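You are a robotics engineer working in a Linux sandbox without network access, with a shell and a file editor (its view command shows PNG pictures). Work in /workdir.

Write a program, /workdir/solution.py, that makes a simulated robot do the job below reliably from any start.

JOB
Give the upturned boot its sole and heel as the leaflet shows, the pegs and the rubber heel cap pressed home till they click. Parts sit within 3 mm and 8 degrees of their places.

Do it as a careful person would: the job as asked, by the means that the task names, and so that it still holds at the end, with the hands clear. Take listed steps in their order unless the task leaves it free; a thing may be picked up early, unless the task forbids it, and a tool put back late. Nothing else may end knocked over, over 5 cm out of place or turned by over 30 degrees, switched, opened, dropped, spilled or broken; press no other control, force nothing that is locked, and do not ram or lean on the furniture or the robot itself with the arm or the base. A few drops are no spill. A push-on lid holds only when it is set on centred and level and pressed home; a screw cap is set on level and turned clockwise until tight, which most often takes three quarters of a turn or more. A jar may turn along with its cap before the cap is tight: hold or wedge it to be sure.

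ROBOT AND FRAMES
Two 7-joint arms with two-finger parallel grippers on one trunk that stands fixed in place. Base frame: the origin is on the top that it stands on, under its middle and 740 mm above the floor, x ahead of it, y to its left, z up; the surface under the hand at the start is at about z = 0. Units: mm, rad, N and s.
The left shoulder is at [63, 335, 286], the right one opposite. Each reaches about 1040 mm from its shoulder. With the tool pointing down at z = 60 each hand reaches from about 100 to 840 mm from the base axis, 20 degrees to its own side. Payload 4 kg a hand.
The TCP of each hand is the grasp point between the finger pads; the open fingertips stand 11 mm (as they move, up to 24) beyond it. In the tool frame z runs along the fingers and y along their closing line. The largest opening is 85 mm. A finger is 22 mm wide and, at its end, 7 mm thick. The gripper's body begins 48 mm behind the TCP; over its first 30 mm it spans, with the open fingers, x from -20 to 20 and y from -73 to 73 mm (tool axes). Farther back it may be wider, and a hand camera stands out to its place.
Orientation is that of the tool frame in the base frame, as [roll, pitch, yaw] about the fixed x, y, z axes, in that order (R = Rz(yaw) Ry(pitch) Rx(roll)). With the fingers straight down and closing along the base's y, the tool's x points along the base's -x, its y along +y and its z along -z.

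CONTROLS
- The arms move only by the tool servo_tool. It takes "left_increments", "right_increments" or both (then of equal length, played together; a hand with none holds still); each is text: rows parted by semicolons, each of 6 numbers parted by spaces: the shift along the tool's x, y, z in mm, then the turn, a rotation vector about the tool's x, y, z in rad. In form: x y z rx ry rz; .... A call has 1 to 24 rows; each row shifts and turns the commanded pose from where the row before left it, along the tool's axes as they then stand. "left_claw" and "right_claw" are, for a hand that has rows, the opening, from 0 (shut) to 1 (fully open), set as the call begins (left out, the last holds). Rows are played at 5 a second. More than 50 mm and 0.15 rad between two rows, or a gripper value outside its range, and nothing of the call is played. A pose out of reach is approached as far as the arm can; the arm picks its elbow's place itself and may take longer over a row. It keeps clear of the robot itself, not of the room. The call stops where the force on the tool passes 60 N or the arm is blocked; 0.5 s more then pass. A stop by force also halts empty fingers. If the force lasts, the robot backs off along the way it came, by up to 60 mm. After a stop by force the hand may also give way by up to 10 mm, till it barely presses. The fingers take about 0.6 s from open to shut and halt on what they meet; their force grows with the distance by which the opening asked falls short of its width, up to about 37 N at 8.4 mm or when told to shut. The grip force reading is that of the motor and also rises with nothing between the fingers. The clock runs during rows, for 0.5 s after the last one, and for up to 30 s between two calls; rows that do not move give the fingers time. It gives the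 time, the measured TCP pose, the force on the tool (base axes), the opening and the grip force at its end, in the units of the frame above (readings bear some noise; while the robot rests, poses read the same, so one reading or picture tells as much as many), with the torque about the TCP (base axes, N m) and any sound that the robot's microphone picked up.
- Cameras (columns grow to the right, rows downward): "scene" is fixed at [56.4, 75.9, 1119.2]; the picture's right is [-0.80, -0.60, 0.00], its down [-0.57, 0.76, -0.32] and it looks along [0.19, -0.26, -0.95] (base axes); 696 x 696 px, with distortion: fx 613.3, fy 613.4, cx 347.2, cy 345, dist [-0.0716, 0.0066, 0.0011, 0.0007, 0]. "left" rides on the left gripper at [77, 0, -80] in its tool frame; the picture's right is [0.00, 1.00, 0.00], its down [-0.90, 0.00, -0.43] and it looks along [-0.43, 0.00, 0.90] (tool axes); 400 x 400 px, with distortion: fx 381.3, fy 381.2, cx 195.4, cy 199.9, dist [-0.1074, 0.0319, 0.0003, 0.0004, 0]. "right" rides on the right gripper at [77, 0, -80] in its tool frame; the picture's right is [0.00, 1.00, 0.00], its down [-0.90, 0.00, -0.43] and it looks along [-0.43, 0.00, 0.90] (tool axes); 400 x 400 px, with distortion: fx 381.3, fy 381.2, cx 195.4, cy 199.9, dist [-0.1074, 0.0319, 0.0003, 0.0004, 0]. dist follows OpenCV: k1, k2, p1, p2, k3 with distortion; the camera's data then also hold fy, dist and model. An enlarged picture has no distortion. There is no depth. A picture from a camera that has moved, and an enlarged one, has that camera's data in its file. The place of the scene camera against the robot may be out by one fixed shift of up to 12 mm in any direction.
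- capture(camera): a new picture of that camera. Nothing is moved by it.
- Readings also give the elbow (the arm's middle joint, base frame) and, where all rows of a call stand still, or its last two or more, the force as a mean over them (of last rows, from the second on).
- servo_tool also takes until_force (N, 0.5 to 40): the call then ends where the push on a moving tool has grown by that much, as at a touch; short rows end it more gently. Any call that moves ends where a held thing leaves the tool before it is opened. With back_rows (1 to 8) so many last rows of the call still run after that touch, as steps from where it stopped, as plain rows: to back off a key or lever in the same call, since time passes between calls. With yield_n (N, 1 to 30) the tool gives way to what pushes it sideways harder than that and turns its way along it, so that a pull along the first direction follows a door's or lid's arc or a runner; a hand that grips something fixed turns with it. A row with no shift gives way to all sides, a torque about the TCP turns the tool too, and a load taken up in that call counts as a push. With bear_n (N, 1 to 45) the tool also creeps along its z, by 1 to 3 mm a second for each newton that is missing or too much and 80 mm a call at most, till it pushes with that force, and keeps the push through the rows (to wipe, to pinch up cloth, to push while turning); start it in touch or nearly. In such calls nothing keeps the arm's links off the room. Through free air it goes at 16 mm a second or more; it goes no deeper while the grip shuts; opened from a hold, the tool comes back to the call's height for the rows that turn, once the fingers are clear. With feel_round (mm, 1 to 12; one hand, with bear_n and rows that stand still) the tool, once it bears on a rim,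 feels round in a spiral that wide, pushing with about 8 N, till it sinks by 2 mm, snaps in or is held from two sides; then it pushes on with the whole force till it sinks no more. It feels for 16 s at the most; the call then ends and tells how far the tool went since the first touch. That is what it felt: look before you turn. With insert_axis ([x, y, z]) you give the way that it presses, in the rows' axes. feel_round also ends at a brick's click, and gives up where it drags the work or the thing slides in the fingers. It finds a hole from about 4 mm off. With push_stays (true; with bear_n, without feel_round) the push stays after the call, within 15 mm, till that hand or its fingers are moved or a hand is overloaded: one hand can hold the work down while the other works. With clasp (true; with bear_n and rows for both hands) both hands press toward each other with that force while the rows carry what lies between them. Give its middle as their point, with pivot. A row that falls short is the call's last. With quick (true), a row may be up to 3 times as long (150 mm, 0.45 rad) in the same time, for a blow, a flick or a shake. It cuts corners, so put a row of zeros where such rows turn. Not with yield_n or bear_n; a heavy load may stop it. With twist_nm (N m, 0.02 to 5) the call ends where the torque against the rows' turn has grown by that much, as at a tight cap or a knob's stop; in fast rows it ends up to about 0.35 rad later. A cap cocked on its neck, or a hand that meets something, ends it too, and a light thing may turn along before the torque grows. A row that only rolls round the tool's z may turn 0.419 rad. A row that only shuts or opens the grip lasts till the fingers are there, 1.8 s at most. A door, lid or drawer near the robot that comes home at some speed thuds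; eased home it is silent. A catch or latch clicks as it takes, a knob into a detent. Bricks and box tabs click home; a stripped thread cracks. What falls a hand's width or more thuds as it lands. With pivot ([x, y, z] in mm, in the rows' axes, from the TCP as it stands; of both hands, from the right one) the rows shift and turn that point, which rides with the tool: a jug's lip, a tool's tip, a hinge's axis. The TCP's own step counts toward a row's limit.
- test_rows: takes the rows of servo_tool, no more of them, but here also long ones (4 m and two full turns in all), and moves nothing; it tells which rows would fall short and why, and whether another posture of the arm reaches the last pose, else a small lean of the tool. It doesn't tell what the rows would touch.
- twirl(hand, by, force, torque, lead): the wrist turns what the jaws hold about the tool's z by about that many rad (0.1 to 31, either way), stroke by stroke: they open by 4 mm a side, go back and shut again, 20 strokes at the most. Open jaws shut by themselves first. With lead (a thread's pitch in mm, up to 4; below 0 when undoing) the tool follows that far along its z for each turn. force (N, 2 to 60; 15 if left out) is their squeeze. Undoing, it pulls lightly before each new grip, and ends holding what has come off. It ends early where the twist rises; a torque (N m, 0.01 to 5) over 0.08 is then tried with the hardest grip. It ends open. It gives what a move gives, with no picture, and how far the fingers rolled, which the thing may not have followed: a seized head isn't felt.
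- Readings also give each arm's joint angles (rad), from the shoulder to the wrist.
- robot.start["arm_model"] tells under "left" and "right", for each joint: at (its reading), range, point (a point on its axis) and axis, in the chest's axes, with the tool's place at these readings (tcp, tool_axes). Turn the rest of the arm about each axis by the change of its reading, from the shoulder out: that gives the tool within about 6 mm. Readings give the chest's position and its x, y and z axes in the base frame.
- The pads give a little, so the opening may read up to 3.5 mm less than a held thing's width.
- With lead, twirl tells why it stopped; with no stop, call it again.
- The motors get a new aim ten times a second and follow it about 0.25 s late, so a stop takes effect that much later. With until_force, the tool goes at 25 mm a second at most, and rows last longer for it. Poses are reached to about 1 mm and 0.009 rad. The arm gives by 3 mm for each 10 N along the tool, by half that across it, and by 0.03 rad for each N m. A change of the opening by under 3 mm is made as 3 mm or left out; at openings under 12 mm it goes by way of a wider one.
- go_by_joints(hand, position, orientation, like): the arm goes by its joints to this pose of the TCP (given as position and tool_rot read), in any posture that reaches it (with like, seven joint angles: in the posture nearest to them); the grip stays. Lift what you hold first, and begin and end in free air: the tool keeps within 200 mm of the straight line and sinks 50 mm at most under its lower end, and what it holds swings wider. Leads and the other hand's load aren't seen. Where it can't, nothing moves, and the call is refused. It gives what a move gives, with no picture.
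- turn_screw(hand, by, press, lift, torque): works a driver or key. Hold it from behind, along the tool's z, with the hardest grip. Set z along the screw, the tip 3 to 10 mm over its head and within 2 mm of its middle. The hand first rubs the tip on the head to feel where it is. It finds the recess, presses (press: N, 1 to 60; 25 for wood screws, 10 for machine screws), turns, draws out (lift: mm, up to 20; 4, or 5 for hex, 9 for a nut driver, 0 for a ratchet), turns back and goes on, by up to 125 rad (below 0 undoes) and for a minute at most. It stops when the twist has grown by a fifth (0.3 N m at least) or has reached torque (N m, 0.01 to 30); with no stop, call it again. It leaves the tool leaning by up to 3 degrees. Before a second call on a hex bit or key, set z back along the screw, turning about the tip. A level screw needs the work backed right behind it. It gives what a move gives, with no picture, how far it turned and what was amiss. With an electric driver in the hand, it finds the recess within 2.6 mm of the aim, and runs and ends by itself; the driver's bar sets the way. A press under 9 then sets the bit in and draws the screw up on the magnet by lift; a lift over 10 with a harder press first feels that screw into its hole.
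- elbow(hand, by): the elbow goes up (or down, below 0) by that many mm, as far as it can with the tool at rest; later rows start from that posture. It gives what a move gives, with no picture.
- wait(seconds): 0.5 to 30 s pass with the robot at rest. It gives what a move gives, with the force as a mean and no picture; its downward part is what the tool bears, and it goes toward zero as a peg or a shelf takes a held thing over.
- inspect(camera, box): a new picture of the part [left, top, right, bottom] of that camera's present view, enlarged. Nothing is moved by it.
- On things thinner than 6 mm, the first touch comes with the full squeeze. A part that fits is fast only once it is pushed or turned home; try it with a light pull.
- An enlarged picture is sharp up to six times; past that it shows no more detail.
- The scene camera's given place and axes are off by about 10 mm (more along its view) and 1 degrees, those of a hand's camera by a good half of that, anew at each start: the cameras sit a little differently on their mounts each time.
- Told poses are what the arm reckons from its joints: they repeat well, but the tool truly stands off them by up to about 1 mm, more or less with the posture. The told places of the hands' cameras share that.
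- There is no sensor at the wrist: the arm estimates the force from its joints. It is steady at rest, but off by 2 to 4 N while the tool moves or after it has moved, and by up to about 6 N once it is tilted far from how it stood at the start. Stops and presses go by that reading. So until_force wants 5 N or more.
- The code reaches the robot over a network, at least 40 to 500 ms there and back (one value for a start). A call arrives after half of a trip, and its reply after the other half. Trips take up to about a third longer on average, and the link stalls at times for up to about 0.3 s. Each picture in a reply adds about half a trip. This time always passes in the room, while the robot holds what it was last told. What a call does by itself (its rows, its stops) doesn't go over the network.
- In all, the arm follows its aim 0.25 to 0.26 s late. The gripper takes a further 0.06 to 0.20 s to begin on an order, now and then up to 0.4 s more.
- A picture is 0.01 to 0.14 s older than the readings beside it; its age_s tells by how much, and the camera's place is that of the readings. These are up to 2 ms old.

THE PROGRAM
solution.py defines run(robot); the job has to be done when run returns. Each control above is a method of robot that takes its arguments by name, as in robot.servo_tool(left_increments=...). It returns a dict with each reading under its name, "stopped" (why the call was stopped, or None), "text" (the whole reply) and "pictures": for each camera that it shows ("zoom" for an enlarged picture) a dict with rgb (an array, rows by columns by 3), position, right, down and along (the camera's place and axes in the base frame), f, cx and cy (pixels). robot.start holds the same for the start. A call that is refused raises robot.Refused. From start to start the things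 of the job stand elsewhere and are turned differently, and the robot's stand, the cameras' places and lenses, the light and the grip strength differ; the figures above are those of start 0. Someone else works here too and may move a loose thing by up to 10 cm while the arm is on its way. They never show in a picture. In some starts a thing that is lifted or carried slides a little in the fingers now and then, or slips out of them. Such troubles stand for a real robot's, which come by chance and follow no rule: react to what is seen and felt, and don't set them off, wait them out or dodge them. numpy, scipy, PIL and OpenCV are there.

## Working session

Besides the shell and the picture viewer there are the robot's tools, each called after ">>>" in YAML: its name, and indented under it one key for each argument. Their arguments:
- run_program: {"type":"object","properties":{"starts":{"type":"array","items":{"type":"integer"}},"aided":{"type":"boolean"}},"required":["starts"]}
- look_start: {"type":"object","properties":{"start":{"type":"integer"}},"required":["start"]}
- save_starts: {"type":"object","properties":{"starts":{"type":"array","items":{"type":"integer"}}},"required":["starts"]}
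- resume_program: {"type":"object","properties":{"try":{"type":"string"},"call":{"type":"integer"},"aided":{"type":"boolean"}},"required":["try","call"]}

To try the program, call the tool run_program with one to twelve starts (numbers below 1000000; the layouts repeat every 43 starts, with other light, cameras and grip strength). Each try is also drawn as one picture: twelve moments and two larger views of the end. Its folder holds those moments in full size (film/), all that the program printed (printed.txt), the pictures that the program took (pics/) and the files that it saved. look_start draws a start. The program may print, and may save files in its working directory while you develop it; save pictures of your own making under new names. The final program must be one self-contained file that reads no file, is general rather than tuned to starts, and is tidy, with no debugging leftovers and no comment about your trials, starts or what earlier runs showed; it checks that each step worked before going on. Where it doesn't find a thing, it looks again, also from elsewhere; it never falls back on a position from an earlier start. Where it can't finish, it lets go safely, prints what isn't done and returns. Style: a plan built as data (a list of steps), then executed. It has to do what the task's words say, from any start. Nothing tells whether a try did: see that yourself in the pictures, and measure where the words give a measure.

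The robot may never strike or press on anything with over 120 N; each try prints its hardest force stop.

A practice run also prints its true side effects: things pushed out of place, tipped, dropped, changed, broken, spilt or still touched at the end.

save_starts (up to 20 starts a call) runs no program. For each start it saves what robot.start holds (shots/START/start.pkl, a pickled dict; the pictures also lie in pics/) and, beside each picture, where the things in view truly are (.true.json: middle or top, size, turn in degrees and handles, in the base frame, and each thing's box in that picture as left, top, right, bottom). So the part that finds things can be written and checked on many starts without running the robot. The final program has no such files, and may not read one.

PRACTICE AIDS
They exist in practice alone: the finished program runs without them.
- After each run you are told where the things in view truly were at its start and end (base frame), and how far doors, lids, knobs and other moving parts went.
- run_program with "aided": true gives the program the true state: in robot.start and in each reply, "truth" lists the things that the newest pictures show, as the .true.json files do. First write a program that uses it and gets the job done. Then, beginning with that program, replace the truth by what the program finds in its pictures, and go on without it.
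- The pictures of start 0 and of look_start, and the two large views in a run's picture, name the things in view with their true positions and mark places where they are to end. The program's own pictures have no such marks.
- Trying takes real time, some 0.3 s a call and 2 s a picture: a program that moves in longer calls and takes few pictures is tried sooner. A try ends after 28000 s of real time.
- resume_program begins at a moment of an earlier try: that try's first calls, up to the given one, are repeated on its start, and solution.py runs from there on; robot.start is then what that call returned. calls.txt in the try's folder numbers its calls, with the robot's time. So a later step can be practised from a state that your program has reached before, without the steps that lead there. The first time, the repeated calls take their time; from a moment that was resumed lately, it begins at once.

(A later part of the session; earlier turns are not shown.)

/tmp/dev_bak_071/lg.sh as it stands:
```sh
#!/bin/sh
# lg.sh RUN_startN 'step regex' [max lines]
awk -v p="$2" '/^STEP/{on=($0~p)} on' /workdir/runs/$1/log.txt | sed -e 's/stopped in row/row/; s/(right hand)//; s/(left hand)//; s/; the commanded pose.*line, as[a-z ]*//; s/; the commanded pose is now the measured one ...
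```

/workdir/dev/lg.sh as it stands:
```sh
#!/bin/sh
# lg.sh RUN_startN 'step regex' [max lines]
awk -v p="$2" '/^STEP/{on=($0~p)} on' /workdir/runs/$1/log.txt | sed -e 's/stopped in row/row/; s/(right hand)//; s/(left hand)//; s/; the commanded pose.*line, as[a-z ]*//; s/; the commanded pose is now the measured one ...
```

```bash
cd /workdir; dev/lg.sh 089_start156 'cork' 300 170 | grep -E "fit|>>>|grip|u8|u15" | sed -E 's/err \[[^]]*\]//' | cut -c1-135 | head -70
```

```text
 fit42 CORK p[46] (293.67 -265.04 16.77 | 0.06 0.00 88.64) sup 1.00 moved [-0.61 1.05 -0.23 0.06 0. -1.36]
 fit43 CORK p[47] (293.50 -265.13 16.60 | -0.11 -0.16 88.55) sup 1.00 moved [-0.1 0.18 -0.17 -0.17 -0.17 -0.09]
 grip right (0.00 0.43 25.22 | 180.00 10.00 -90.00) pitch -10 cost 0.0 side 1 cpu 0.2
 fit44 CORK p[47, 48] (293.37 -265.11 17.18 | -0.11 -0.21 88.54) sup 1.00 moved [ 0.01 0.13 0.58 0. -0.04 -0.01]
 r line t344 #155 [ 297. -265.4 66. ]  w51.2/0 F[ 1. -2. -0.] u15 
 r line t347 #156 [ 292.9 -265.2 42.4]  w51.2/0 F[ 1. -0. 3.] u8 
 fit45 CORK p[49] (292.49 -265.54 62.28 | -0.53 0.51 88.30) sup 1.00 moved [-0.34 0.67 -0.03 -0.44 0.72 -0.21]
 fit46 CORK p[50] (270.34 -41.69 173.21 | 0.10 -0.25 90.25) sup 1.00 moved [-0.01 0.14 -0.17 0.06 -0.19 -0.15]
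 r line t357 #163 [271.3 -41.1 182. ]  w42.0/28 F[ 1. -2. 0.] u8 
 r line t358 #164 [271.3 -41.1 177.6]  w42.0/28 F[-0. -1. 1.] u8 
 fit47 CORK p[51] (271.01 -40.57 149.77 | 0.04 6.19 -88.72) sup 1.00 moved [-0.39 0.03 1.06 -0. 6.19 0.68]
 r line t367 #170 [271. -41.4 177.4]  w0.0/20 F[0. 0. 4.] u15 
 r line t369 #171 [271.1 -49.4 177.4]  w0.0/20 F[-1. 2. 4.] u15 
 fit48 CORK p[52] (270.80 -39.92 150.07 | 0.07 5.86 -88.68) sup 1.00 moved [-1.07 -0.16 1.37 0.04 5.86 0.72]
>>> cork filler: settle False
>>> cork filler: attempt returned False
 fit49 CORK p[53] (271.23 -39.91 148.02 | -0.10 -0.06 91.28) sup 0.97 moved [-0.32 -0.03 -0.66 -0.09 -0.06 1.28]
 fit50 CORK p[54] (271.27 -39.78 149.00 | 0.55 -1.83 91.09) sup 1.00 moved [ 0.01 -0.08 0.97 0.64 -1.78 -0.19]
 fit51 CORK p[55] (270.91 -40.17 149.84 | 0.09 6.32 -88.82) sup 1.00 moved [-0.79 -0.06 1.13 0.05 6.32 0.58]
 r line t382 #181 [271. -41.4 177.4]  w0.0/22 F[ 0. -1. 7.] u15 
 r line t384 #182 [271. -49.4 177.4]  w0.0/23 F[-2. 0. 5.] u15 
 fit52 CORK p[56] (269.84 -39.04 149.81 | -0.13 6.17 -89.23) sup 1.00 moved [-1.94 -1.11 1.1 -0.14 6.17 0.18]
>>> cork filler: settle False
 grip right (0.00 0.00 23.93 | 180.00 0.00 0.00) pitch 0 cost 0.0 side 1 cpu 0.2
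 fit53 CORK p[54, 57] (270.27 -39.26 149.17 | -0.11 -6.47 90.91) sup 0.92 moved [ 0.22 1.04 0.13 -0.67 -4.64 -0.16]
 r line t394 #188 [270.3 -44.7 196.8]  w49.1/0 F[-0. -1. 1.] u15 
 r line t397 #189 [270.3 -42. 172.9]  w49.1/0 F[-1. 0. 6.] u8 
>>> cork filler: the fingers did not close on it
 fit54 CORK p[58] (271.05 -38.88 147.33 | -0.04 -0.08 90.52) sup 1.00 moved [-0.79 0.47 -1.67 -0.04 -0.08 0.52]
 fit55 CORK p[59] (271.17 -38.61 148.86 | 0.32 -3.20 90.66) sup 1.00 moved [ 0.05 -0.15 1.52 0.36 -3.12 0.15]
 fit56 CORK p[60] (270.91 -39.05 149.32 | -0.11 6.43 -89.47) sup 1.00 moved [-1.9 -0.04 0.6 -0.11 6.43 -0.06]
 r line t416 #201 [271. -41.4 177.4]  w0.0/22 F[-1. 0. 6.] u15 
 r line t418 #202 [271.2 -49.4 177.4]  w0.0/22 F[-1. 0. 4.] u15 
 fit57 CORK p[61] (270.52 -39.83 148.67 | -1.35 9.84 -90.32) sup 0.95 moved [-0.89 -0.36 -0.08 -1.27 9.85 -0.79]
>>> cork filler: settle False
 grip right (0.00 0.00 23.65 | 180.00 0.00 -90.00) pitch 0 cost 0.0 side 1 cpu 0.2
 fit58 CORK p[59, 62] (270.91 -38.43 150.60 | -0.04 -6.47 90.69) sup 0.98 moved [ 0.05 0.29 1.72 -0.36 -3.27 0.04]
 r line t427 #208 [270.9 -43.8 197.9]  w50.8/0 F[0. 0. 1.] u15 
 r line t430 #209 [270.9 -41.1 174.1]  w51.2/1 F[ 1. -2. 5.] u8 
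>>> cork filler: the fingers did not close on it
 fit59 CORK p[63] (271.01 -36.97 147.92 | -0.10 -0.04 90.82) sup 1.00 moved [ 0.05 0.4 -0.93 -0.1 -0.04 0.82]
 fit60 CORK p[64] (271.07 -36.75 149.06 | 0.62 -1.92 90.80) sup 1.00 moved [ 0.09 -0.12 1.13 0.71 -1.87 -0.01]
 fit61 CORK p[65] (269.18 -38.40 147.92 | -1.64 8.02 -89.98) sup 0.90 moved [-2.45 -1.67 -0.81 -1.6 8.03 -0.46]
 r line t448 #221 [271. -41.4 177.4]  w0.0/23 F[-2. -3. 7.] u15 
 r line t450 #222 [272.6 -49.2 177.4]  w0.0/23 F[-1. -0. 2.] u15 
 fit62 CORK p[66] (270.40 -37.34 149.14 | -0.10 6.37 -89.16) sup 1.00 moved [-3.62 -0.54 0.43 -0.11 6.37 0.25]
>>> cork filler: settle False
 grip right (-0.00 0.00 23.65 | 180.00 0.00 90.00) pitch 0 cost 0.0 side 1 cpu 0.3
 fit63 CORK p[64, 67] (270.97 -36.56 150.16 | -0.07 -6.11 90.58) sup 0.99 moved [-0.07 0.16 1.08 -0.7 -4.19 -0.2 ]
 r line t465 #228 [271. -41.6 197.5]  w51.2/0 F[3. 0. 1.] u15 
 r line t468 #229 [271. -39.1 173.7]  w51.2/1 F[ 0. -1. -0.] u8 row 8 : FORCE
>>> cork filler: the fingers did not close on it
 fit64 CORK p[68] (270.89 -37.31 147.33 | 0.08 -0.09 90.42) sup 1.00 moved [-0.64 0.43 -1.72 0.08 -0.09 0.42]
 fit65 CORK p[69] (270.77 -37.01 149.00 | -0.53 -1.97 90.28) sup 1.00 moved [ 0.17 0.16 1.66 -0.61 -1.88 -0.14]
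 fit66 CORK p[70] (270.97 -41.71 150.09 | 0.28 1.86 -89.65) sup 0.67 moved [ 0.44 -0.04 1.4 0.29 1.86 -0.25]
 r line t486 #241 [271. -41.4 177.4]  w0.0/22 F[ 0. -0. 4.] u15 
 r line t488 #242 [269.8 -49.3 177.4]  w0.0/23 F[ 1. -1. 1.] u15 
 fit67 CORK p[71] (269.60 -41.83 152.73 | -1.12 0.79 -89.70) sup 0.72 moved [ 0.47 -1.31 4.04 -1.12 0.79 -0.29]
>>> cork filler: settle False
 grip right (-0.00 -0.00 23.93 | 180.00 0.00 180.00) pitch 0 cost 0.0 side 1 cpu 0.3
 fit68 CORK p[69, 72] (270.23 -37.01 150.87 | -0.31 -6.29 90.69) sup 0.99 moved [-0.23 0.5 1.86 0.25 -4.32 0.37]
 r line t509 #248 [270. -42.3 198.5]  w49.1/0 F[ 0. -2. 2.] u15 
 r line t511 #249 [270.1 -39.6 174.7]  w49.1/0 F[-0. -2. 2.] u8 
>>> cork filler: the right hand was stopped on its way: row 3 : the held thing left the tool
 fit69 CORK p[73] (271.02 -38.84 146.08 | 0.04 -0.35 90.78) sup 1.00 moved [-1.84 0.32 -5.19 0.05 -0.35 0.78]
 fit70 CORK p[74] (271.32 -37.92 149.95 | 0.19 -5.50 90.88) sup 1.00 moved [ 0.58 -0.32 3.85 0.15 -5.15 0.11]
 fit71 CORK p[74, 75] (270.73 -38.31 149.96 | -0.37 -6.60 90.95) sup 0.95 moved [-0.45 0.63 0.04 -0.55 -1.1 0.07]
 fit72 CORK p[76] (270.85 -38.29 150.58 | 0.04 6.67 -89.04) sup 1.00 moved [-2.64 -0.1 1.87 0.02 6.67 0.36]
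 r line t533 #263 [271. -41.4 177.4]  w0.0/22 F[ 0. -3. 6.] u15 
 r line t535 #264 [271. -49.4 177.4]  w0.0/22 F[ 1. -1. 2.] u15 
```

```bash
cd /workdir; wc -l dev/p*.py; cat dev/p5*.py
```

```text
   101 dev/p1_geometry.py
   138 dev/p2_shapes.py
   291 dev/p3_vision.py
   398 dev/p4_motion.py
   146 dev/p5_job.py
   168 dev/p6_parts.py
   660 dev/p7_steps.py
    51 dev/p8_run.py
  1953 total


# --------------------------------------------------------------------------------------------------------- workbench

SURVEY = [("left", move(400, 130, 470) @ downward(0, 10 * DEGREE)),
          ("right", move(310, -280, 470) @ downward(0, 20 * DEGREE)),
          ("left", move(330, 230, 470) @ downward(-90 * DEGREE, 12 * DEGREE)),
          ("right", move(330, -120, 470) @ downward(0, 10 * DEGREE)),
          ("left", move(250, 100, 470) @ downward(40 * DEGREE, 20 * DEGREE)),
          ("right", move(300, -60, 470) @ downward(60 * DEGREE, 25 * DEGREE))]
# Yaw against the arm's own direction, pitch and distance of the views by which a camera is trued on the boot: three of
# the far ones first, then the near ones, which are like those at work.
FAR_VIEWS = [(0, 25, 300), (0, -5, 220), (-75, 45, 240), (0, 50, 240), (75, 25, 220), (-40, 30, 240), (40, 0, 240)]
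NEAR_VIEWS = [(-140, 0, 150), (-90, 25, 160), (-45, 0, 145), (0, 30, 160), (45, 0, 145), (90, 25, 160), (140, 0, 150)]
TABLE_GRID = np.array(list(product(np.arange(-240.0, 640, 80), np.arange(-680.0, 700, 80), [10.0])))
VIEW_DOUBT = doubt(0.3, 0.3, 0.3, 0.002, 0.002, 0.002)      # between two poses of an arm


class Bench:
    """The two arms and what they know of the table."""

    def __init__(self, robot):
        self.robot = robot
        self.left, self.right = Arm(robot, "left"), Arm(robot, "right")
        self.arms = {"left": self.left, "right": self.right}
        self.room = Room([self.left.linkage.shoulder, self.right.linkage.shoulder])
        for arm, other in ((self.left, self.right), (self.right, self.left)):
            arm.room, arm.other = self.room, other
        self.boots = {}         # the boot's pose as each arm measures it
        self.overviews = []
        self.unseen = TABLE_GRID
        self.searched = []      # where the part that is being looked for is not
        self.active = self.right

    def take_in(self, picture):
        """Learns the boot's place and the room's bounds from a wide picture, and keeps it for finding parts."""
        picture.lens.learn_hue(picture)
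        self.overviews.append(picture)
        if self.room.boot is None:
            for hint in spot(BOOT, picture, SEAT_HEIGHT + 5, count=1):
                found = fit(BOOT, [picture], hint.pose, doubt(10, 10, 10, 0.01, 0.01, 0.1), 6)
                if hint.score > 0.55 and found.support > 0.7:
                    self.room.boot = found.pose
        self.room.note(picture)
        clear, inside = picture.sample(cv2.erode(picture.clear, np.ones((25, 25)), borderValue=0), TABLE_GRID[:, None])
        rays = np.linspace(TABLE_GRID, picture.camera[:3, 3], 16)[1:]
        unhidden = self.room.body_distance(rays.reshape(-1, 3)).reshape(15, -1).min(0) > 0
        seen = TABLE_GRID[(clear[:, 0] > 0.9) & inside[:, 0] & unhidden]
        self.unseen = self.unseen[length(self.unseen[:, None] - seen).min(1, initial=99) > 1]
        return picture

    def explore(self, near):
        """Looks at the nearest stretch of table that has not been seen lately. Tells whether there was one."""
        places = self.unseen[self.room.distance(self.unseen) > -25]
        if len(places):
            nearest = places[np.argmin(length(places - near))]
            self.unseen = self.unseen[length(self.unseen - nearest) > 90]
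            arm = self.view(places[length(places - nearest) < 170].mean(0), 380) or self.view(nearest, 300)
            if arm:
                self.take_in(arm.look())
        return len(places) > 0

    def survey(self):
        """Looks over the table from high up. Tells whether the boot and the leaflet were found."""
        for arm in self.arms.values():
            arm.lens.learn_hue(arm.first_view)
        for index, (name, tool) in enumerate(SURVEY):
            arm = self.arms[name]
            if index < 3 or self.room.leaflet is None:
                if not arm.reach(tool):
                    self.make_way(arm, tool[:3, 3])
                    arm.travel(tool)
                self.take_in(arm.look())
        for arm in self.arms.values():
            self.room.note(arm.first_view)
        return self.room.leaflet is not None

    def make_way(self, arm, *places):
        """Parks the other arm well away from the places where an arm is going to work."""
        self.active, idle = arm, arm.other

        def distance(angles):
            balls = idle.balls(angles, idle.width)
            rods = [(place * [1, 1, 0], place * [1, 1, 0] + 700 * UP) for place in places]
            rods += [(top, arm.linkage.shoulder + 400 * UP) for _, top in rods]
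            return min(np.min(rod_distance(balls[:, :3], *rod) - balls[:, 3]) for rod in rods)

        choices = [(min(distance(idle.angles), 260), None)]
        for yaw, (reach, height, pitch) in product(np.arange(-120, 121, 15), ((270, 330, 0), (400, 400, 10), (380, 660, 40))):
            tool = move(*idle.linkage.shoulder[:2], height, yaw=yaw * DEGREE) @ move(reach) @ downward(0, pitch * DEGREE)
            angles = idle.posture(tool, 25) if choices[0][0] < 240 else None
            if angles is not None:
                choices.append((min(distance(angles), 260) - 12 * np.abs(angles - idle.angles).max() - 10, tool))
        for _, tool in sorted(choices, key=lambda choice: -choice[0]):
            if tool is None or idle.reach(tool):
                return

    def view(self, point, distance, arms=None):
        """Brings a camera to look at a point. Gives its arm, or None."""
        def effort(arm):
            return abs(length(point[:2] - arm.linkage.shoulder[:2]) - 350) + 120 * (arm is not self.active)

        for arm in sorted(arms or self.arms.values(), key=effort):
            self.make_way(arm, point)
            if arm.view(point, distance):
                return arm
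        return None

    def true_camera(self, arm):
        """Measures the boot from several sides, which tells both its pose and how the camera sits on the hand."""
        boot, sightings = self.room.boot, []
        self.make_way(arm, boot[:3, 3], apply(boot, 2 * BOOT.middle))
        outward = np.arctan2(*(boot[:2, 3] - arm.linkage.shoulder[:2])[::-1])
        for view in FAR_VIEWS + NEAR_VIEWS:
            near, (yaw, pitch, distance) = view in NEAR_VIEWS, view
            middle = apply(boot, (40, 0, 0) if near else BOOT.middle)
            tool = arm.viewpoint(middle, distance, outward + yaw * DEGREE, pitch * DEGREE)
            if near != (len(sightings) >= 3) or arm.posture(tool) is None or not arm.reach(tool):
                continue
            picture = arm.look()
            hints = [] if near else spot(BOOT, picture, middle[2], middle, 30, count=1)
            guess, spread = hints[0].pose if hints else boot, 3 if near else 10
            found = fit(BOOT, [picture], guess, doubt(spread, spread, spread, 0.03, 0.03, 0.05), 4 if near else 6)
            if found.support > 0.75:
                sightings.append((picture.told, inverse(picture.camera) @ found.pose, found.doubt + VIEW_DOUBT))
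                boot, arm.lens.error = reconcile(sightings, boot)
                self.room.boot = boot
        self.boots[arm.name] = boot
        return len(sightings) >= 5


def reconcile(sightings, boot):
    """The pose of the level boot and the error of the camera's mount that agree best with sightings of the boot."""
    about = move(*BOOT.middle)

    def unpack(values):
        return move(*values[:3], yaw=values[3]), nudge(values[4:])

    def misfits(values):
        frame, error = unpack(values)
        parts = [np.linalg.solve(np.linalg.cholesky(spread), gap(told @ error @ seen @ about, frame @ about))
                 for told, seen, spread in sightings]
        return np.concatenate(parts + [values[4:] / np.repeat([6, 0.01], 3), [(values[2] - SEAT_HEIGHT) / 0.7]])

    start = np.r_[boot[:3, 3], heading(boot), np.zeros(6)]
    return unpack(least_squares(misfits, start, x_scale=[1, 1, 1, 0.01] + [1] * 3 + [0.01] * 3).x)
```

```bash
cd /workdir; cat dev/p7*.py | head -420
```

```text
# ------------------------------------------------------------------------------------------------------------- grips

# tool: the tool's pose in the part's frame; squeeze: how far the fingers are sent under the part's width; slant: the
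# angle by which one is deeper than the other; skew: the angle by which they have to turn the part as they close.
Grip = namedtuple("Grip", "tool width pitch cost squeeze slant skew", defaults=(20.0, 0.0, 0.0))
PITCHES = (0, 10, -10, 20, -20, 32, -32, 45, 60)
HOVER = 45.0            # how far the hand stands back from a part while it measures it
PLAY = 9.0              # how much wider than a part the fingers open
PAD_HALF_WIDTH = 11.0
BOARD = 10.5            # height of the boards on the table
SOLE_BALANCE = 82.0     # where a sole balances
FARTHEST_HOLD = 126.0   # from the rear hole, for putting a sole on the pegs
REGRIP = 7.0            # the cost of having to set a part down and take it again
GIVE = 0.8              # how far the arm's aim has to go for each newton of push
SWERVE = 0.33           # how far an arm that pushes down swerves away from its shoulder, for each mm that it gives


def grips_at(site, yaws, width, cost=0.0, pitches=PITCHES):
    """Grips whose fingertips reach down to a site of a part, and no further."""
    grips = []
    for yaw, pitch in product(yaws, pitches):
        shift = PAD_HALF_WIDTH * np.clip(pitch / 25, -1, 1)
        rise = (PAD_HALF_WIDTH - abs(shift)) * abs(np.sin(pitch * DEGREE))
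        tool = site @ move(z=rise) @ downward(yaw * DEGREE, pitch * DEGREE) @ move(shift, 0, -fingertip(width))
        grips.append(Grip(tool, width, pitch, cost))
    return grips


def grips_across(shape, x, height, cost=0.0):
    """Grips from side to side of a plate, with the fingertips at a height over its underside.

    Fingertips that slope up toward where the plate widens tend to ride over it, which costs more.
    """
    rim = shape.points[shape.walls > 0]
    behind, sides, ahead = (rim[np.abs(rim[:, 0] - x - shift) < 0.7 * PAD_HALF_WIDTH, 1] for shift in (-5, 0, 5))
    taper = (np.ptp(ahead) - np.ptp(behind)) / 20
    low, middle, high = shape.arched * arch(x + np.array([-1, 0, 1]) * PAD_HALF_WIDTH)
    site = move(x, (sides.max() + sides.min()) / 2, middle + height, pitch=np.arctan2(low - high, 2 * PAD_HALF_WIDTH))
    return [grip._replace(cost=cost + (grip.pitch and 8 * max(taper * np.cos(yaw * DEGREE) / np.tan(grip.pitch * DEGREE), 0)))
            for yaw in (0, 180) for grip in grips_at(site, [yaw], np.ptp(sides))]


def grips_along(shape, height, cost=0.0):
    """Grips from end to end of a plate."""
    return grips_at(move(shape.middle[0], 0, height), (90, -90), shape.size, cost)


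def peg_grips(_, frame):
    """A lying peg is best taken by one end. One that has rolled against something is fetched out as it can be had."""
    def lying(x, y, yaws, width, cost, pitches):
        return grips_at(inverse(LYING) @ move(x, y, -1.5), yaws, width, cost, pitches)

    if frame[2, 2] > 0.7:
        return grips_at(move(z=PEG_LENGTH - 20.5), range(0, 360, 15), 2 * PEG_RADIUS, pitches=PITCHES[:7])
    grips = [grip for x in (-12, 12, 0) for grip in lying(x, 0, (0, 180), 2 * PEG_RADIUS, 0, PITCHES[:8])]
    grips += [grip for y in (-9.5, 9.5) for grip in lying(0, y, (90, -90), PEG_LENGTH, 0, [0])]
    return grips + lying(0, 0, (90, -90), PEG_LENGTH, 0, PITCHES[1:8])


def shank_grips(shape, _):
    """Where it lies flat, the fingertips ride over its thin plate and hold the rib."""
    return (grips_across(shape, 0, -1) + grips_along(shape, -1, 4)
            + grips_across(shape, -14, -1, 3) + grips_across(shape, 14, -1, 3))


def cork_grips(shape, _):
    return grips_across(shape, 0, 1.2) + grips_along(shape, 1.2)


def sole_grips(shape, _):
    """Best at the heel, with the holes between the fingers; the toe serves only to move the sole elsewhere."""
    sites = ((14, 0), (24, 0.5), (5, 1.5), (42, 3), (60, 4), (82, 4), (112, 4), (135, 6), (148, 9))
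    return [grip for x, cost in sites for grip in grips_across(shape, x, -1.5, cost)]


def soft_sole_grips(shape, _):
    """A soft sole is held weakly, so best at its middle; far from there it needs a harder squeeze."""
    offsets = (0, -10, 10, -22, 22, -40, 38, -65, 53, 68)
    return [grip._replace(squeeze=np.clip(abs(x) + 5, 20, 0.7 * grip.width)) for x in offsets
            for grip in grips_across(shape, SOLE_BALANCE + x, -2.5, abs(x) / 9)]


def forepart_grips(shape, _):
    return grips_across(shape, 112, -2.5)


def heel_grips(shape, _):
    return grips_along(shape, 0.8) + grips_across(shape, 22, 0.8, 4)


def pad_corners(tool, width):
    return apply(tool, list(product((-PAD_HALF_WIDTH, PAD_HALF_WIDTH), (-width / 2, width / 2), [fingertip(width)])))


def release_height(step, tool, width):
    """How far over its seat a part is let go so that the fingertips stay clear; tool is given in the seat's frame."""
    tips = pad_corners(tool, width)
    return max(step.rim + 0.6 - np.min(tips[:, 2] - step.shape.arched * arch(tips[:, 0])), 0)


def taking(bench, step, frame, grip):
    """The tool's pose for a grip on a lying part, lifted where the fingertips would meet the table or the boot."""
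    tool = frame @ grip.tool
    if frame[2, 3] > SEAT_HEIGHT - 10 and step.entry > step.rim:
        return raised(tool, release_height(step, inverse(bench.room.boot @ step.seat) @ tool, grip.width))
    return raised(tool, max(-pad_corners(tool, grip.width)[:, 2].min(), 0))


def approach(tool, distance):
    """The pose from which the tool comes down to a low one."""
    return raised(backed(tool, distance), distance * max(0.9 + tool[2, 2], 0))


def crowding(room, picture, bare, tool, width):
    """A cost for what of a hand would come down low over anything but bare table, which is given as an image."""
    sides = np.outer((1, -1), (width + PLAY) / 2 + np.array([0, 5, 10])).ravel()
    tips = apply(tool, list(product((-10, 0, 10), sides, [fingertip(width)])))
    covered = 1 - picture.sample(bare, (tips * [1, 1, 0] + BOARD * UP)[:, None])[0][:, 0]
    blocked = covered * np.clip((BOARD + 1 - tips[:, 2]) / 5, 0, 1)
    body = placed(tool, hand_balls(width + PLAY)[FINGER_BALLS:])
    low = body[body[:, 2] - body[:, 3] < 0.8 * CLUTTER]
    return 6 * (blocked.max() > 0.7) + 12 * blocked.mean() + 8 * np.any(room.free_space(low) < 20)


def effort(arm, tool, width, lift):
    """A cost for an arm's work at a pose and at the lifted one that it comes from; infinite where it cannot do it.

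    It grows with the twist of the joints, and where the arm comes near anything.
    """
    angles = arm.solve(tool) if tool[2, 2] < 0.2 else None
    before = None if angles is None else arm.solve(lift)
    if before is None or np.abs(angles - before).max() > 0.6:
        return np.inf
    for frame, joints in ((lift, before), (tool, angles)):
        gaps = arm.gaps(arm.balls(joints, width, frame, loaded=False), floor=0, alone=True)
        if gaps[:, PAD_BALLS:].min() < 1.5:
            return np.inf
    return 0.25 * abs(angles[6]) + abs(angles[2]) + abs(angles[4]) + max(25 - gaps[0, FINGER_BALLS:].min(), 0) / 6


def seating(bench, arm, step, held, width):
    """The effort and the pose on the boot, of all that look alike, with which an arm puts a held part most handily."""
    choices = [(np.inf, None)]
    for twin in step.twins:
        seat, grasp = bench.boots[arm.name] @ step.seat @ twin, twin @ inverse(held)
        height, tool = release_height(step, grasp, width), seat @ inverse(held)
        if height <= (0 if step.shape is PEG else step.entry + 2) and pad_corners(grasp, width)[:, 0].mean() < FARTHEST_HOLD:
            choices.append((effort(arm, raised(tool, height), width + PLAY, raised(tool, step.entry + 20)), seat))
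    return min(choices, key=first)


def levelled(grip, frame):
    """Where a plate leans from one finger to the other, grips that lean less reach deeper and keep it as it shifts."""
    closing = grip.tool[:3, 1]
    slope = np.arcsin(frame[2, :3] @ closing)
    if abs(slope) < 4 * DEGREE or grip.width < 30:
        return [grip]
    low = move(*apply(grip.tool, (0, -np.sign(slope) * grip.width / 2, fingertip(grip.width))))
    axis = np.sign(slope) * np.cross(UP, closing)
    return [grip._replace(tool=low @ pose(turn(slant * axis)) @ inverse(low) @ grip.tool, slant=slant, cost=grip.cost + cost)
            for slant, cost in ((abs(slope) / 8, 1.5), (min(abs(slope), 10 * DEGREE), 0))]


def skewed(grip, frame, skew):
    """A grip turned a little about the vertical, which may get the hand into a tight place."""
    tip = move(*apply(grip.tool, fingertip(grip.width) * UP))
    tool = tip @ pose(turn(skew * frame[2, :3])) @ inverse(tip) @ grip.tool
    return grip._replace(tool=tool, skew=skew, cost=grip.cost + REGRIP * bool(skew))


def grip_choices(step, found, frame, skews=(0,)):
    """The grips for a part at a pose, with their costs. One that is upside down is to stick out from a tilted hand."""
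    grips = chain.from_iterable(levelled(grip, frame) for grip in step.grips(found.shape, frame))
    for grip in (skewed(grip, frame, skew * DEGREE) for grip, skew in product(grips, skews)):
        reach = apply(inverse(grip.tool), found.shape.inner)[:, 2].max() / found.shape.size
        yield grip.cost + (abs(grip.pitch) / 8 if found.side > 0 else (60 - grip.pitch) / 4 + 4 * (1 - reach)), grip


def best_grip(bench, step, frame, side, choices, limit=np.inf):
    """Of some (cost, arm, grip), the arm and the grip that suit best for taking a part that lies at a pose, or None.

    It costs more where the part would have to be set down again, to be taken another way.
    """
    best = None
    for cost, arm, grip in sorted(choices, key=first):
        if cost < limit:
            tool = taking(bench, step, frame, grip)
            cost += 1.5 * (arm is not bench.active) + effort(arm, tool, grip.width + PLAY, approach(tool, HOVER))
        if cost < limit and side > 0:
            cost += min(seating(bench, arm, step, inverse(tool) @ frame, grip.width)[0] / 2, REGRIP)
        if cost < limit:
            best, limit = (arm, grip), cost
    return best


# ---------------------------------------------------------------------------------------------------------- handling

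MOST_MISSES = 2
DRAG = 45.0
LOOSE_DEPTH, LOOSE_LEAN = 3.4, 17 * DEGREE      # of a peg that stands in its hole and has not clicked
COMPASS = np.array([turn(number * np.pi / 6 * UP)[0] for number in range(12)])
AROUND = np.vstack([np.zeros(3), COMPASS[[0, 6, 2, 8, 4, 10]]])
SPOTS = np.array(list(product(np.arange(-200.0, 640, 30), np.arange(-660.0, 680, 30), [0.0])))


class Fitter:
    """Carries out one step of the plan, and starts over from what it sees wherever something goes amiss."""

    def __init__(self, bench, step):
        self.bench, self.step = bench, step
        self.arm = self.grip = None
        self.found = None       # the part as it was last seen lying
        self.held = None        # its pose in the hand, while it is held
        self.misses = 0         # how often it has been brought to the boot since it was taken
        self.places = []        # where to look for it first
        self.mistakes = []      # where it was seen, but not at a closer look
        self.downhill = None    # the way in which it sloped against its seat when it was last checked
        self.tumbled = False    # whether it has ever fallen, and may show either side
        self.used = Counter()   # how often each arm has set out to take it with each grip
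        self.tried = []         # where the fingertips have been sent to take it, and what it costs to try that again

    def fit_part(self):
        """Takes the step as far as it goes in one handling of the part. Tells whether it is done."""
        step = self.step
        self.recover()
        if self.held is None:
            if self.arm is not None and step.push and (self.arm.clicked or step.shape is PEG and self.press()):
                return True
            found = locate(self.bench, step.shape, self.places, self.mistakes)
            if self.tumbled and found.pictures:
                found = with_side(second_look(self.bench.active, found))
            self.found = found
            self.places = [apply(found.pose, found.shape.middle)]
            if found.side > 0 and not step.push and self.is_there():
                return True
            self.pick()
        seat = self.bring()
        if seat is None:
            self.set_down()
            return False
        step.lower(self, seat)
        self.places = [apply(seat, step.shape.middle)]
        self.let_go(raised(self.arm.aim, HOVER))
        return (self.arm.clicked or self.press()) if step.push else (self.check() or self.settle())

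    def recover(self):
        """After a setback: finds out whether the part is still held, and takes the hand up into free air."""
        arm = self.arm
        if arm is None:
            return
        self.bench.unseen = TABLE_GRID
        if self.held is not None:
            arm.call("wait", seconds=1)
            if not self.is_gripped():
                below = apply(arm.tool @ self.held, self.step.shape.middle) * [1, 1, 0] + 10 * UP
                self.held, arm.load, self.tumbled = None, NO_BALLS, True
                boot = apply(self.bench.room.boot, (65, 0, 12))
                self.places = [boot, below][::1 if length((below - boot)[:2]) < 70 else -1]
        balls = arm.balls(arm.angles, arm.width)
        if arm.gaps(balls).min() < min(arm.gaps(balls + [0, 0, 35, 0]).min(), 5):
            arm.line(raised(arm.aim, 35), 6, until_force=15)

    def is_gripped(self):
        return self.arm.grip_force > 2 and 2.5 < self.arm.width < self.grip.width + 4

    def is_squashed(self):
        return self.step.shape is OUTSOLE and self.is_gripped() and self.arm.width < self.grip.width - 12

    def is_there(self):
        """Whether the part that has just been found is on its seat already, as a slanting look from close by tells."""
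        middle = apply(self.bench.room.boot @ self.step.seat, self.step.shape.middle)
        if length((self.places[0] - middle) * [1, 1, 0.4]) > 7:
            return False
        self.arm = self.bench.active
        return self.arm.view(middle, 130 + self.step.shape.size / 3, (-10, 0, 10, 55)) and (self.check() or self.settle())

    def choose_grip(self):
        """The arm and the grip for the part as it lies, or None."""
        found, picture = self.found, self.bench.overviews[-1]
        bare, choices = np.float32(picture.table()), []
        for cost, grip in grip_choices(self.step, found, found.pose, (0, 10, -10)):
            tool = taking(self.bench, self.step, found.pose, grip)
            tips = apply(tool, fingertip(grip.width) * UP)
            cost += sum(more for place, axis, more in self.tried
                        if length(tips - place) < 6 + found.shape.size / 7 and abs(axis @ tool[:3, 1]) > 0.9)
            cost += crowding(self.bench.room, picture, bare, tool, grip.width)
            choices += [(cost + 2 * self.used[arm, grip.tool.tobytes()], arm, grip) for arm in self.bench.arms.values()]
        return best_grip(self.bench, self.step, found.pose, found.side, choices)

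    def drag_out(self):
        """Bears on a part that lies awkwardly with the shut fingertips, and drags it toward open table."""
        bench, room, (shape, _, frame, _, _) = self.bench, self.bench.room, self.found
        bench.left.barred, bench.right.barred, self.tried = [], [], []
        points = apply(frame, shape.inner[::3])
        ways = [way for way in DRAG * COMPASS if room.distance(points + way / 2).min() > min(room.distance(points).min(), 0) - 3]
        ways.sort(key=lambda way: -np.mean(np.minimum(room.free_space(points + way), 25)
                                           + np.minimum(room.distance(points + 2 * way + 100 * UP), 90)))
        sites = [move(*apply(frame, shape.middle + [share * shape.size, 0, 0])) for share in ((0,) if shape is PEG else (0, -0.3, 0.3))]
        for way, site in product(ways[:4], sites):
            tools = [grip.tool for grip in grips_at(site, range(0, 360, 30), 0, pitches=(0, 20, -20, -32, 45, 57))]
            cost, arm, tool = min(((effort(arm, tool, 0, approach(tool, HOVER)) + 4 * tool[2, 2], arm, tool)
                                   for tool, arm in product(tools, bench.arms.values())), key=first)
            if cost + effort(arm, move(*way) @ tool, 0, approach(move(*way) @ tool, HOVER)) < np.inf:
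                self.arm = arm
                bench.make_way(arm, tool[:3, 3])
                arm.open(0)
                arm.travel(approach(tool, HOVER))
                arm.glide(approach(tool, 15), until_force=15)
                arm.line(raised(tool, -12), 2, until_force=8)
                arm.line(move(*way[:2], -4) @ arm.aim, 5, until_force=18)
                arm.line(approach(arm.aim, HOVER))
                self.places.insert(0, self.places[0] + way)
                return

    def pick(self):
        """Measures the part from just above, takes it and lifts it."""
        bench, step, (shape, _, frame, spread, pictures) = self.bench, self.step, self.found
        low = self.places[0][2] < CLUTTER and frame[2, 2] < (0.7 if shape is PEG else 2)
        choice = None if low and sum(cost >= 5 for _, _, cost in self.tried) >= 3 else self.choose_grip()
        if choice is None:
            if low:
                self.drag_out()
            raise Trouble("no hand could take it where it lay")
        self.arm, self.grip = arm, grip = choice
        arm.clicked = False
        bench.make_way(arm, frame[:3, 3], bench.room.boot[:3, 3])
        tool = taking(bench, step, frame, grip)
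        self.tried.append([apply(tool, fingertip(grip.width) * UP), tool[:3, 1], 1.5])
        self.used[arm, grip.tool.tobytes()] += 1
        arm.travel(approach(tool, HOVER))
        arm.open(grip.width + PLAY)
        pictures = pictures + [arm.look(corners(shape, frame, 8))]
        found = fit(shape, pictures, frame, spread, 4, above_block if shape is PEG and frame[2, 2] > 0.7 else everywhere)
        if found.support < 0.5:
            self.mistakes.append(self.places[0])
            raise Trouble("it does not lie where it was seen")
        tool = taking(bench, step, found.pose, grip)
        arm.glide(approach(tool, 24), until_force=15)
        deep = int(grip.slant > 0 or self.tumbled and step.shape in (PEG, SHANK))       # down till the fingertips press
        touched = arm.line(raised(tool, -4 * deep), 3 - deep, until_force=8)["stopped"]
        if arm.tool[2, 3] - tool[2, 3] > 3 + deep:
            self.tried[-1][2] = 15
            raise Trouble("the fingers met something on their way down")
        if deep and touched:
            arm.line(raised(arm.aim, -3.5), 2)
        arm.open(max(grip.width - grip.squeeze, 0))
        self.held = inverse(arm.tool) @ found.pose @ grip.tool @ inverse(skewed(grip, found.pose, -grip.skew).tool)
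        self.misses, self.found = 0, self.found._replace(pose=found.pose)
        if self.is_squashed() and step.grips is sole_grips:
            self.step, self.tried = step._replace(grips=soft_sole_grips), [[*self.tried[-1][:2], 0]]
            if abs(grip.tool[0, 3] - SOLE_BALANCE) > 12:
                self.let_go(approach(arm.aim, 24))
                raise Trouble("it yields, and has to be taken by its middle")
        self.tried[-1][2] = 5
        if not self.is_gripped():
            self.let_go(approach(arm.aim, 24))
            raise Trouble("the fingers did not close on it")
        arm.load = np.c_[apply(self.held, shape.inner[::4]), np.full(len(shape.inner[::4]), 4)]
        self.lift()
        self.tried[-1][2] = 1.5

    def lift(self):
        """Lifts the part. One that hangs askew on a peg is levelled first, or it would draw the peg out; one that lies
        under the boot is drawn out from there."""
        arm, step, seat = self.arm, self.step, self.bench.boots[self.arm.name] @ self.step.seat
        holes = apply(inverse(seat) @ arm.tool @ self.held, np.c_[HOLES, np.zeros(3)])
        if step.entry > step.rim and length(holes[:, :2] - HOLES).min() < 2.5 and holes[:, 2].min() < step.entry:
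            arm.line(raised(seat, min(holes[:, 2].max(), step.entry + 1)) @ inverse(self.held), 1.5, until_force=7)
        balls = placed(arm.aim, np.vstack([arm.load, hand_balls(arm.width)]))
        ways = 30 * AROUND * (balls[:, 2].min() < CLUTTER) + 45 * UP
        gaps = [min(np.min(self.bench.room.distance(balls[:, :3] + way) - balls[:, 3]), 10) for way in ways]
        top = move(*ways[np.argmax(gaps)]) @ arm.aim
        if length((top - arm.aim)[:2, 3]) > 1:
            arm.glide(raised(arm.aim, 10), 5)
            arm.glide(raised(top, -22), 8, until_force=15)
        arm.glide(top, 8)

    def measure(self):
        """Measures how the part sits in the fingers, where it may have slid or yielded. Tells whether it was seen."""
        arm, shape = self.arm, self.found.shape
        if self.step.shape in (OUTSOLE, CAP) and arm.width < self.grip.width - (2.5 if shape.arched else 1):
            shape = shape.reshaped(*1 + ((arm.width + 0.2) / self.grip.width - 1) * self.held[1, :2] ** 2)
        sighted, tips = inverse(arm.told_mount) @ self.held, move(z=-fingertip(arm.width)) @ self.held @ move(*shape.middle)
        picture = arm.look(corners(shape, arm.tool @ self.held, 12))
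        frame = picture.told @ sighted

        def off_the_pads(points):
            x, y, z = np.moveaxis(apply(self.held, points), -1, 0)
            return (np.abs(x) > PAD_HALF_WIDTH + 2) | (np.abs(y) < arm.width / 2 - 4) | (z > fingertip(arm.width) + 2)

        best = None
        for give in (0, 5, 12):
            if shape is PEG:
                sag = give * np.r_[arm.tool[2, :3] * [1, 0, 1], 0, 0, 0]
                spread, keep = doubt(0.3, 0.3, 0.4, 0.01, 0.01, 0.01) + np.outer(sag, sag), off_the_pads
            else:
                spread, keep = doubt(1 + give, 0.5, 0.6 + 0.6 * give, 0.015, 0.03 + 0.03 * give, 0.009), everywhere
                spread += doubt(0, 0, 20, 1, 0, 0) * self.grip.slant ** 2 + doubt(10, 0, 0, 0, 0, 0.4) * self.grip.skew ** 2
            found = fit(shape, [picture], frame, doubt_at(tips, spread), 3 + give, keep)
            best = found if best is None or found.support > max(best.support + 0.1, 0.5) else best
            if best.support > 0.8:
                break
        self.held = inverse(arm.tool) @ (best.pose if best.support > 0.45 else frame)
        return best.support > 0.45

    def bring(self):
        """Carries the part to over its seat. Gives the seat, or None where the part has to be taken anew."""
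        arm, step = self.arm, self.step
        self.misses += 1
        fit_to_go = (self.measure() or step.shape is PEG) and self.found.side > 0 and self.misses <= MOST_MISSES
        seat = seating(self.bench, arm, step, self.held, arm.width)[1] if fit_to_go else None
        if seat is not None:
            arm.travel(raised(seat @ inverse(self.held), step.entry + 20))
            if not (self.measure() or step.shape is PEG and self.is_gripped()):
                raise Trouble("it was not seen in the hand")
        return seat

    def lay(self, seat, height=0.3):
```

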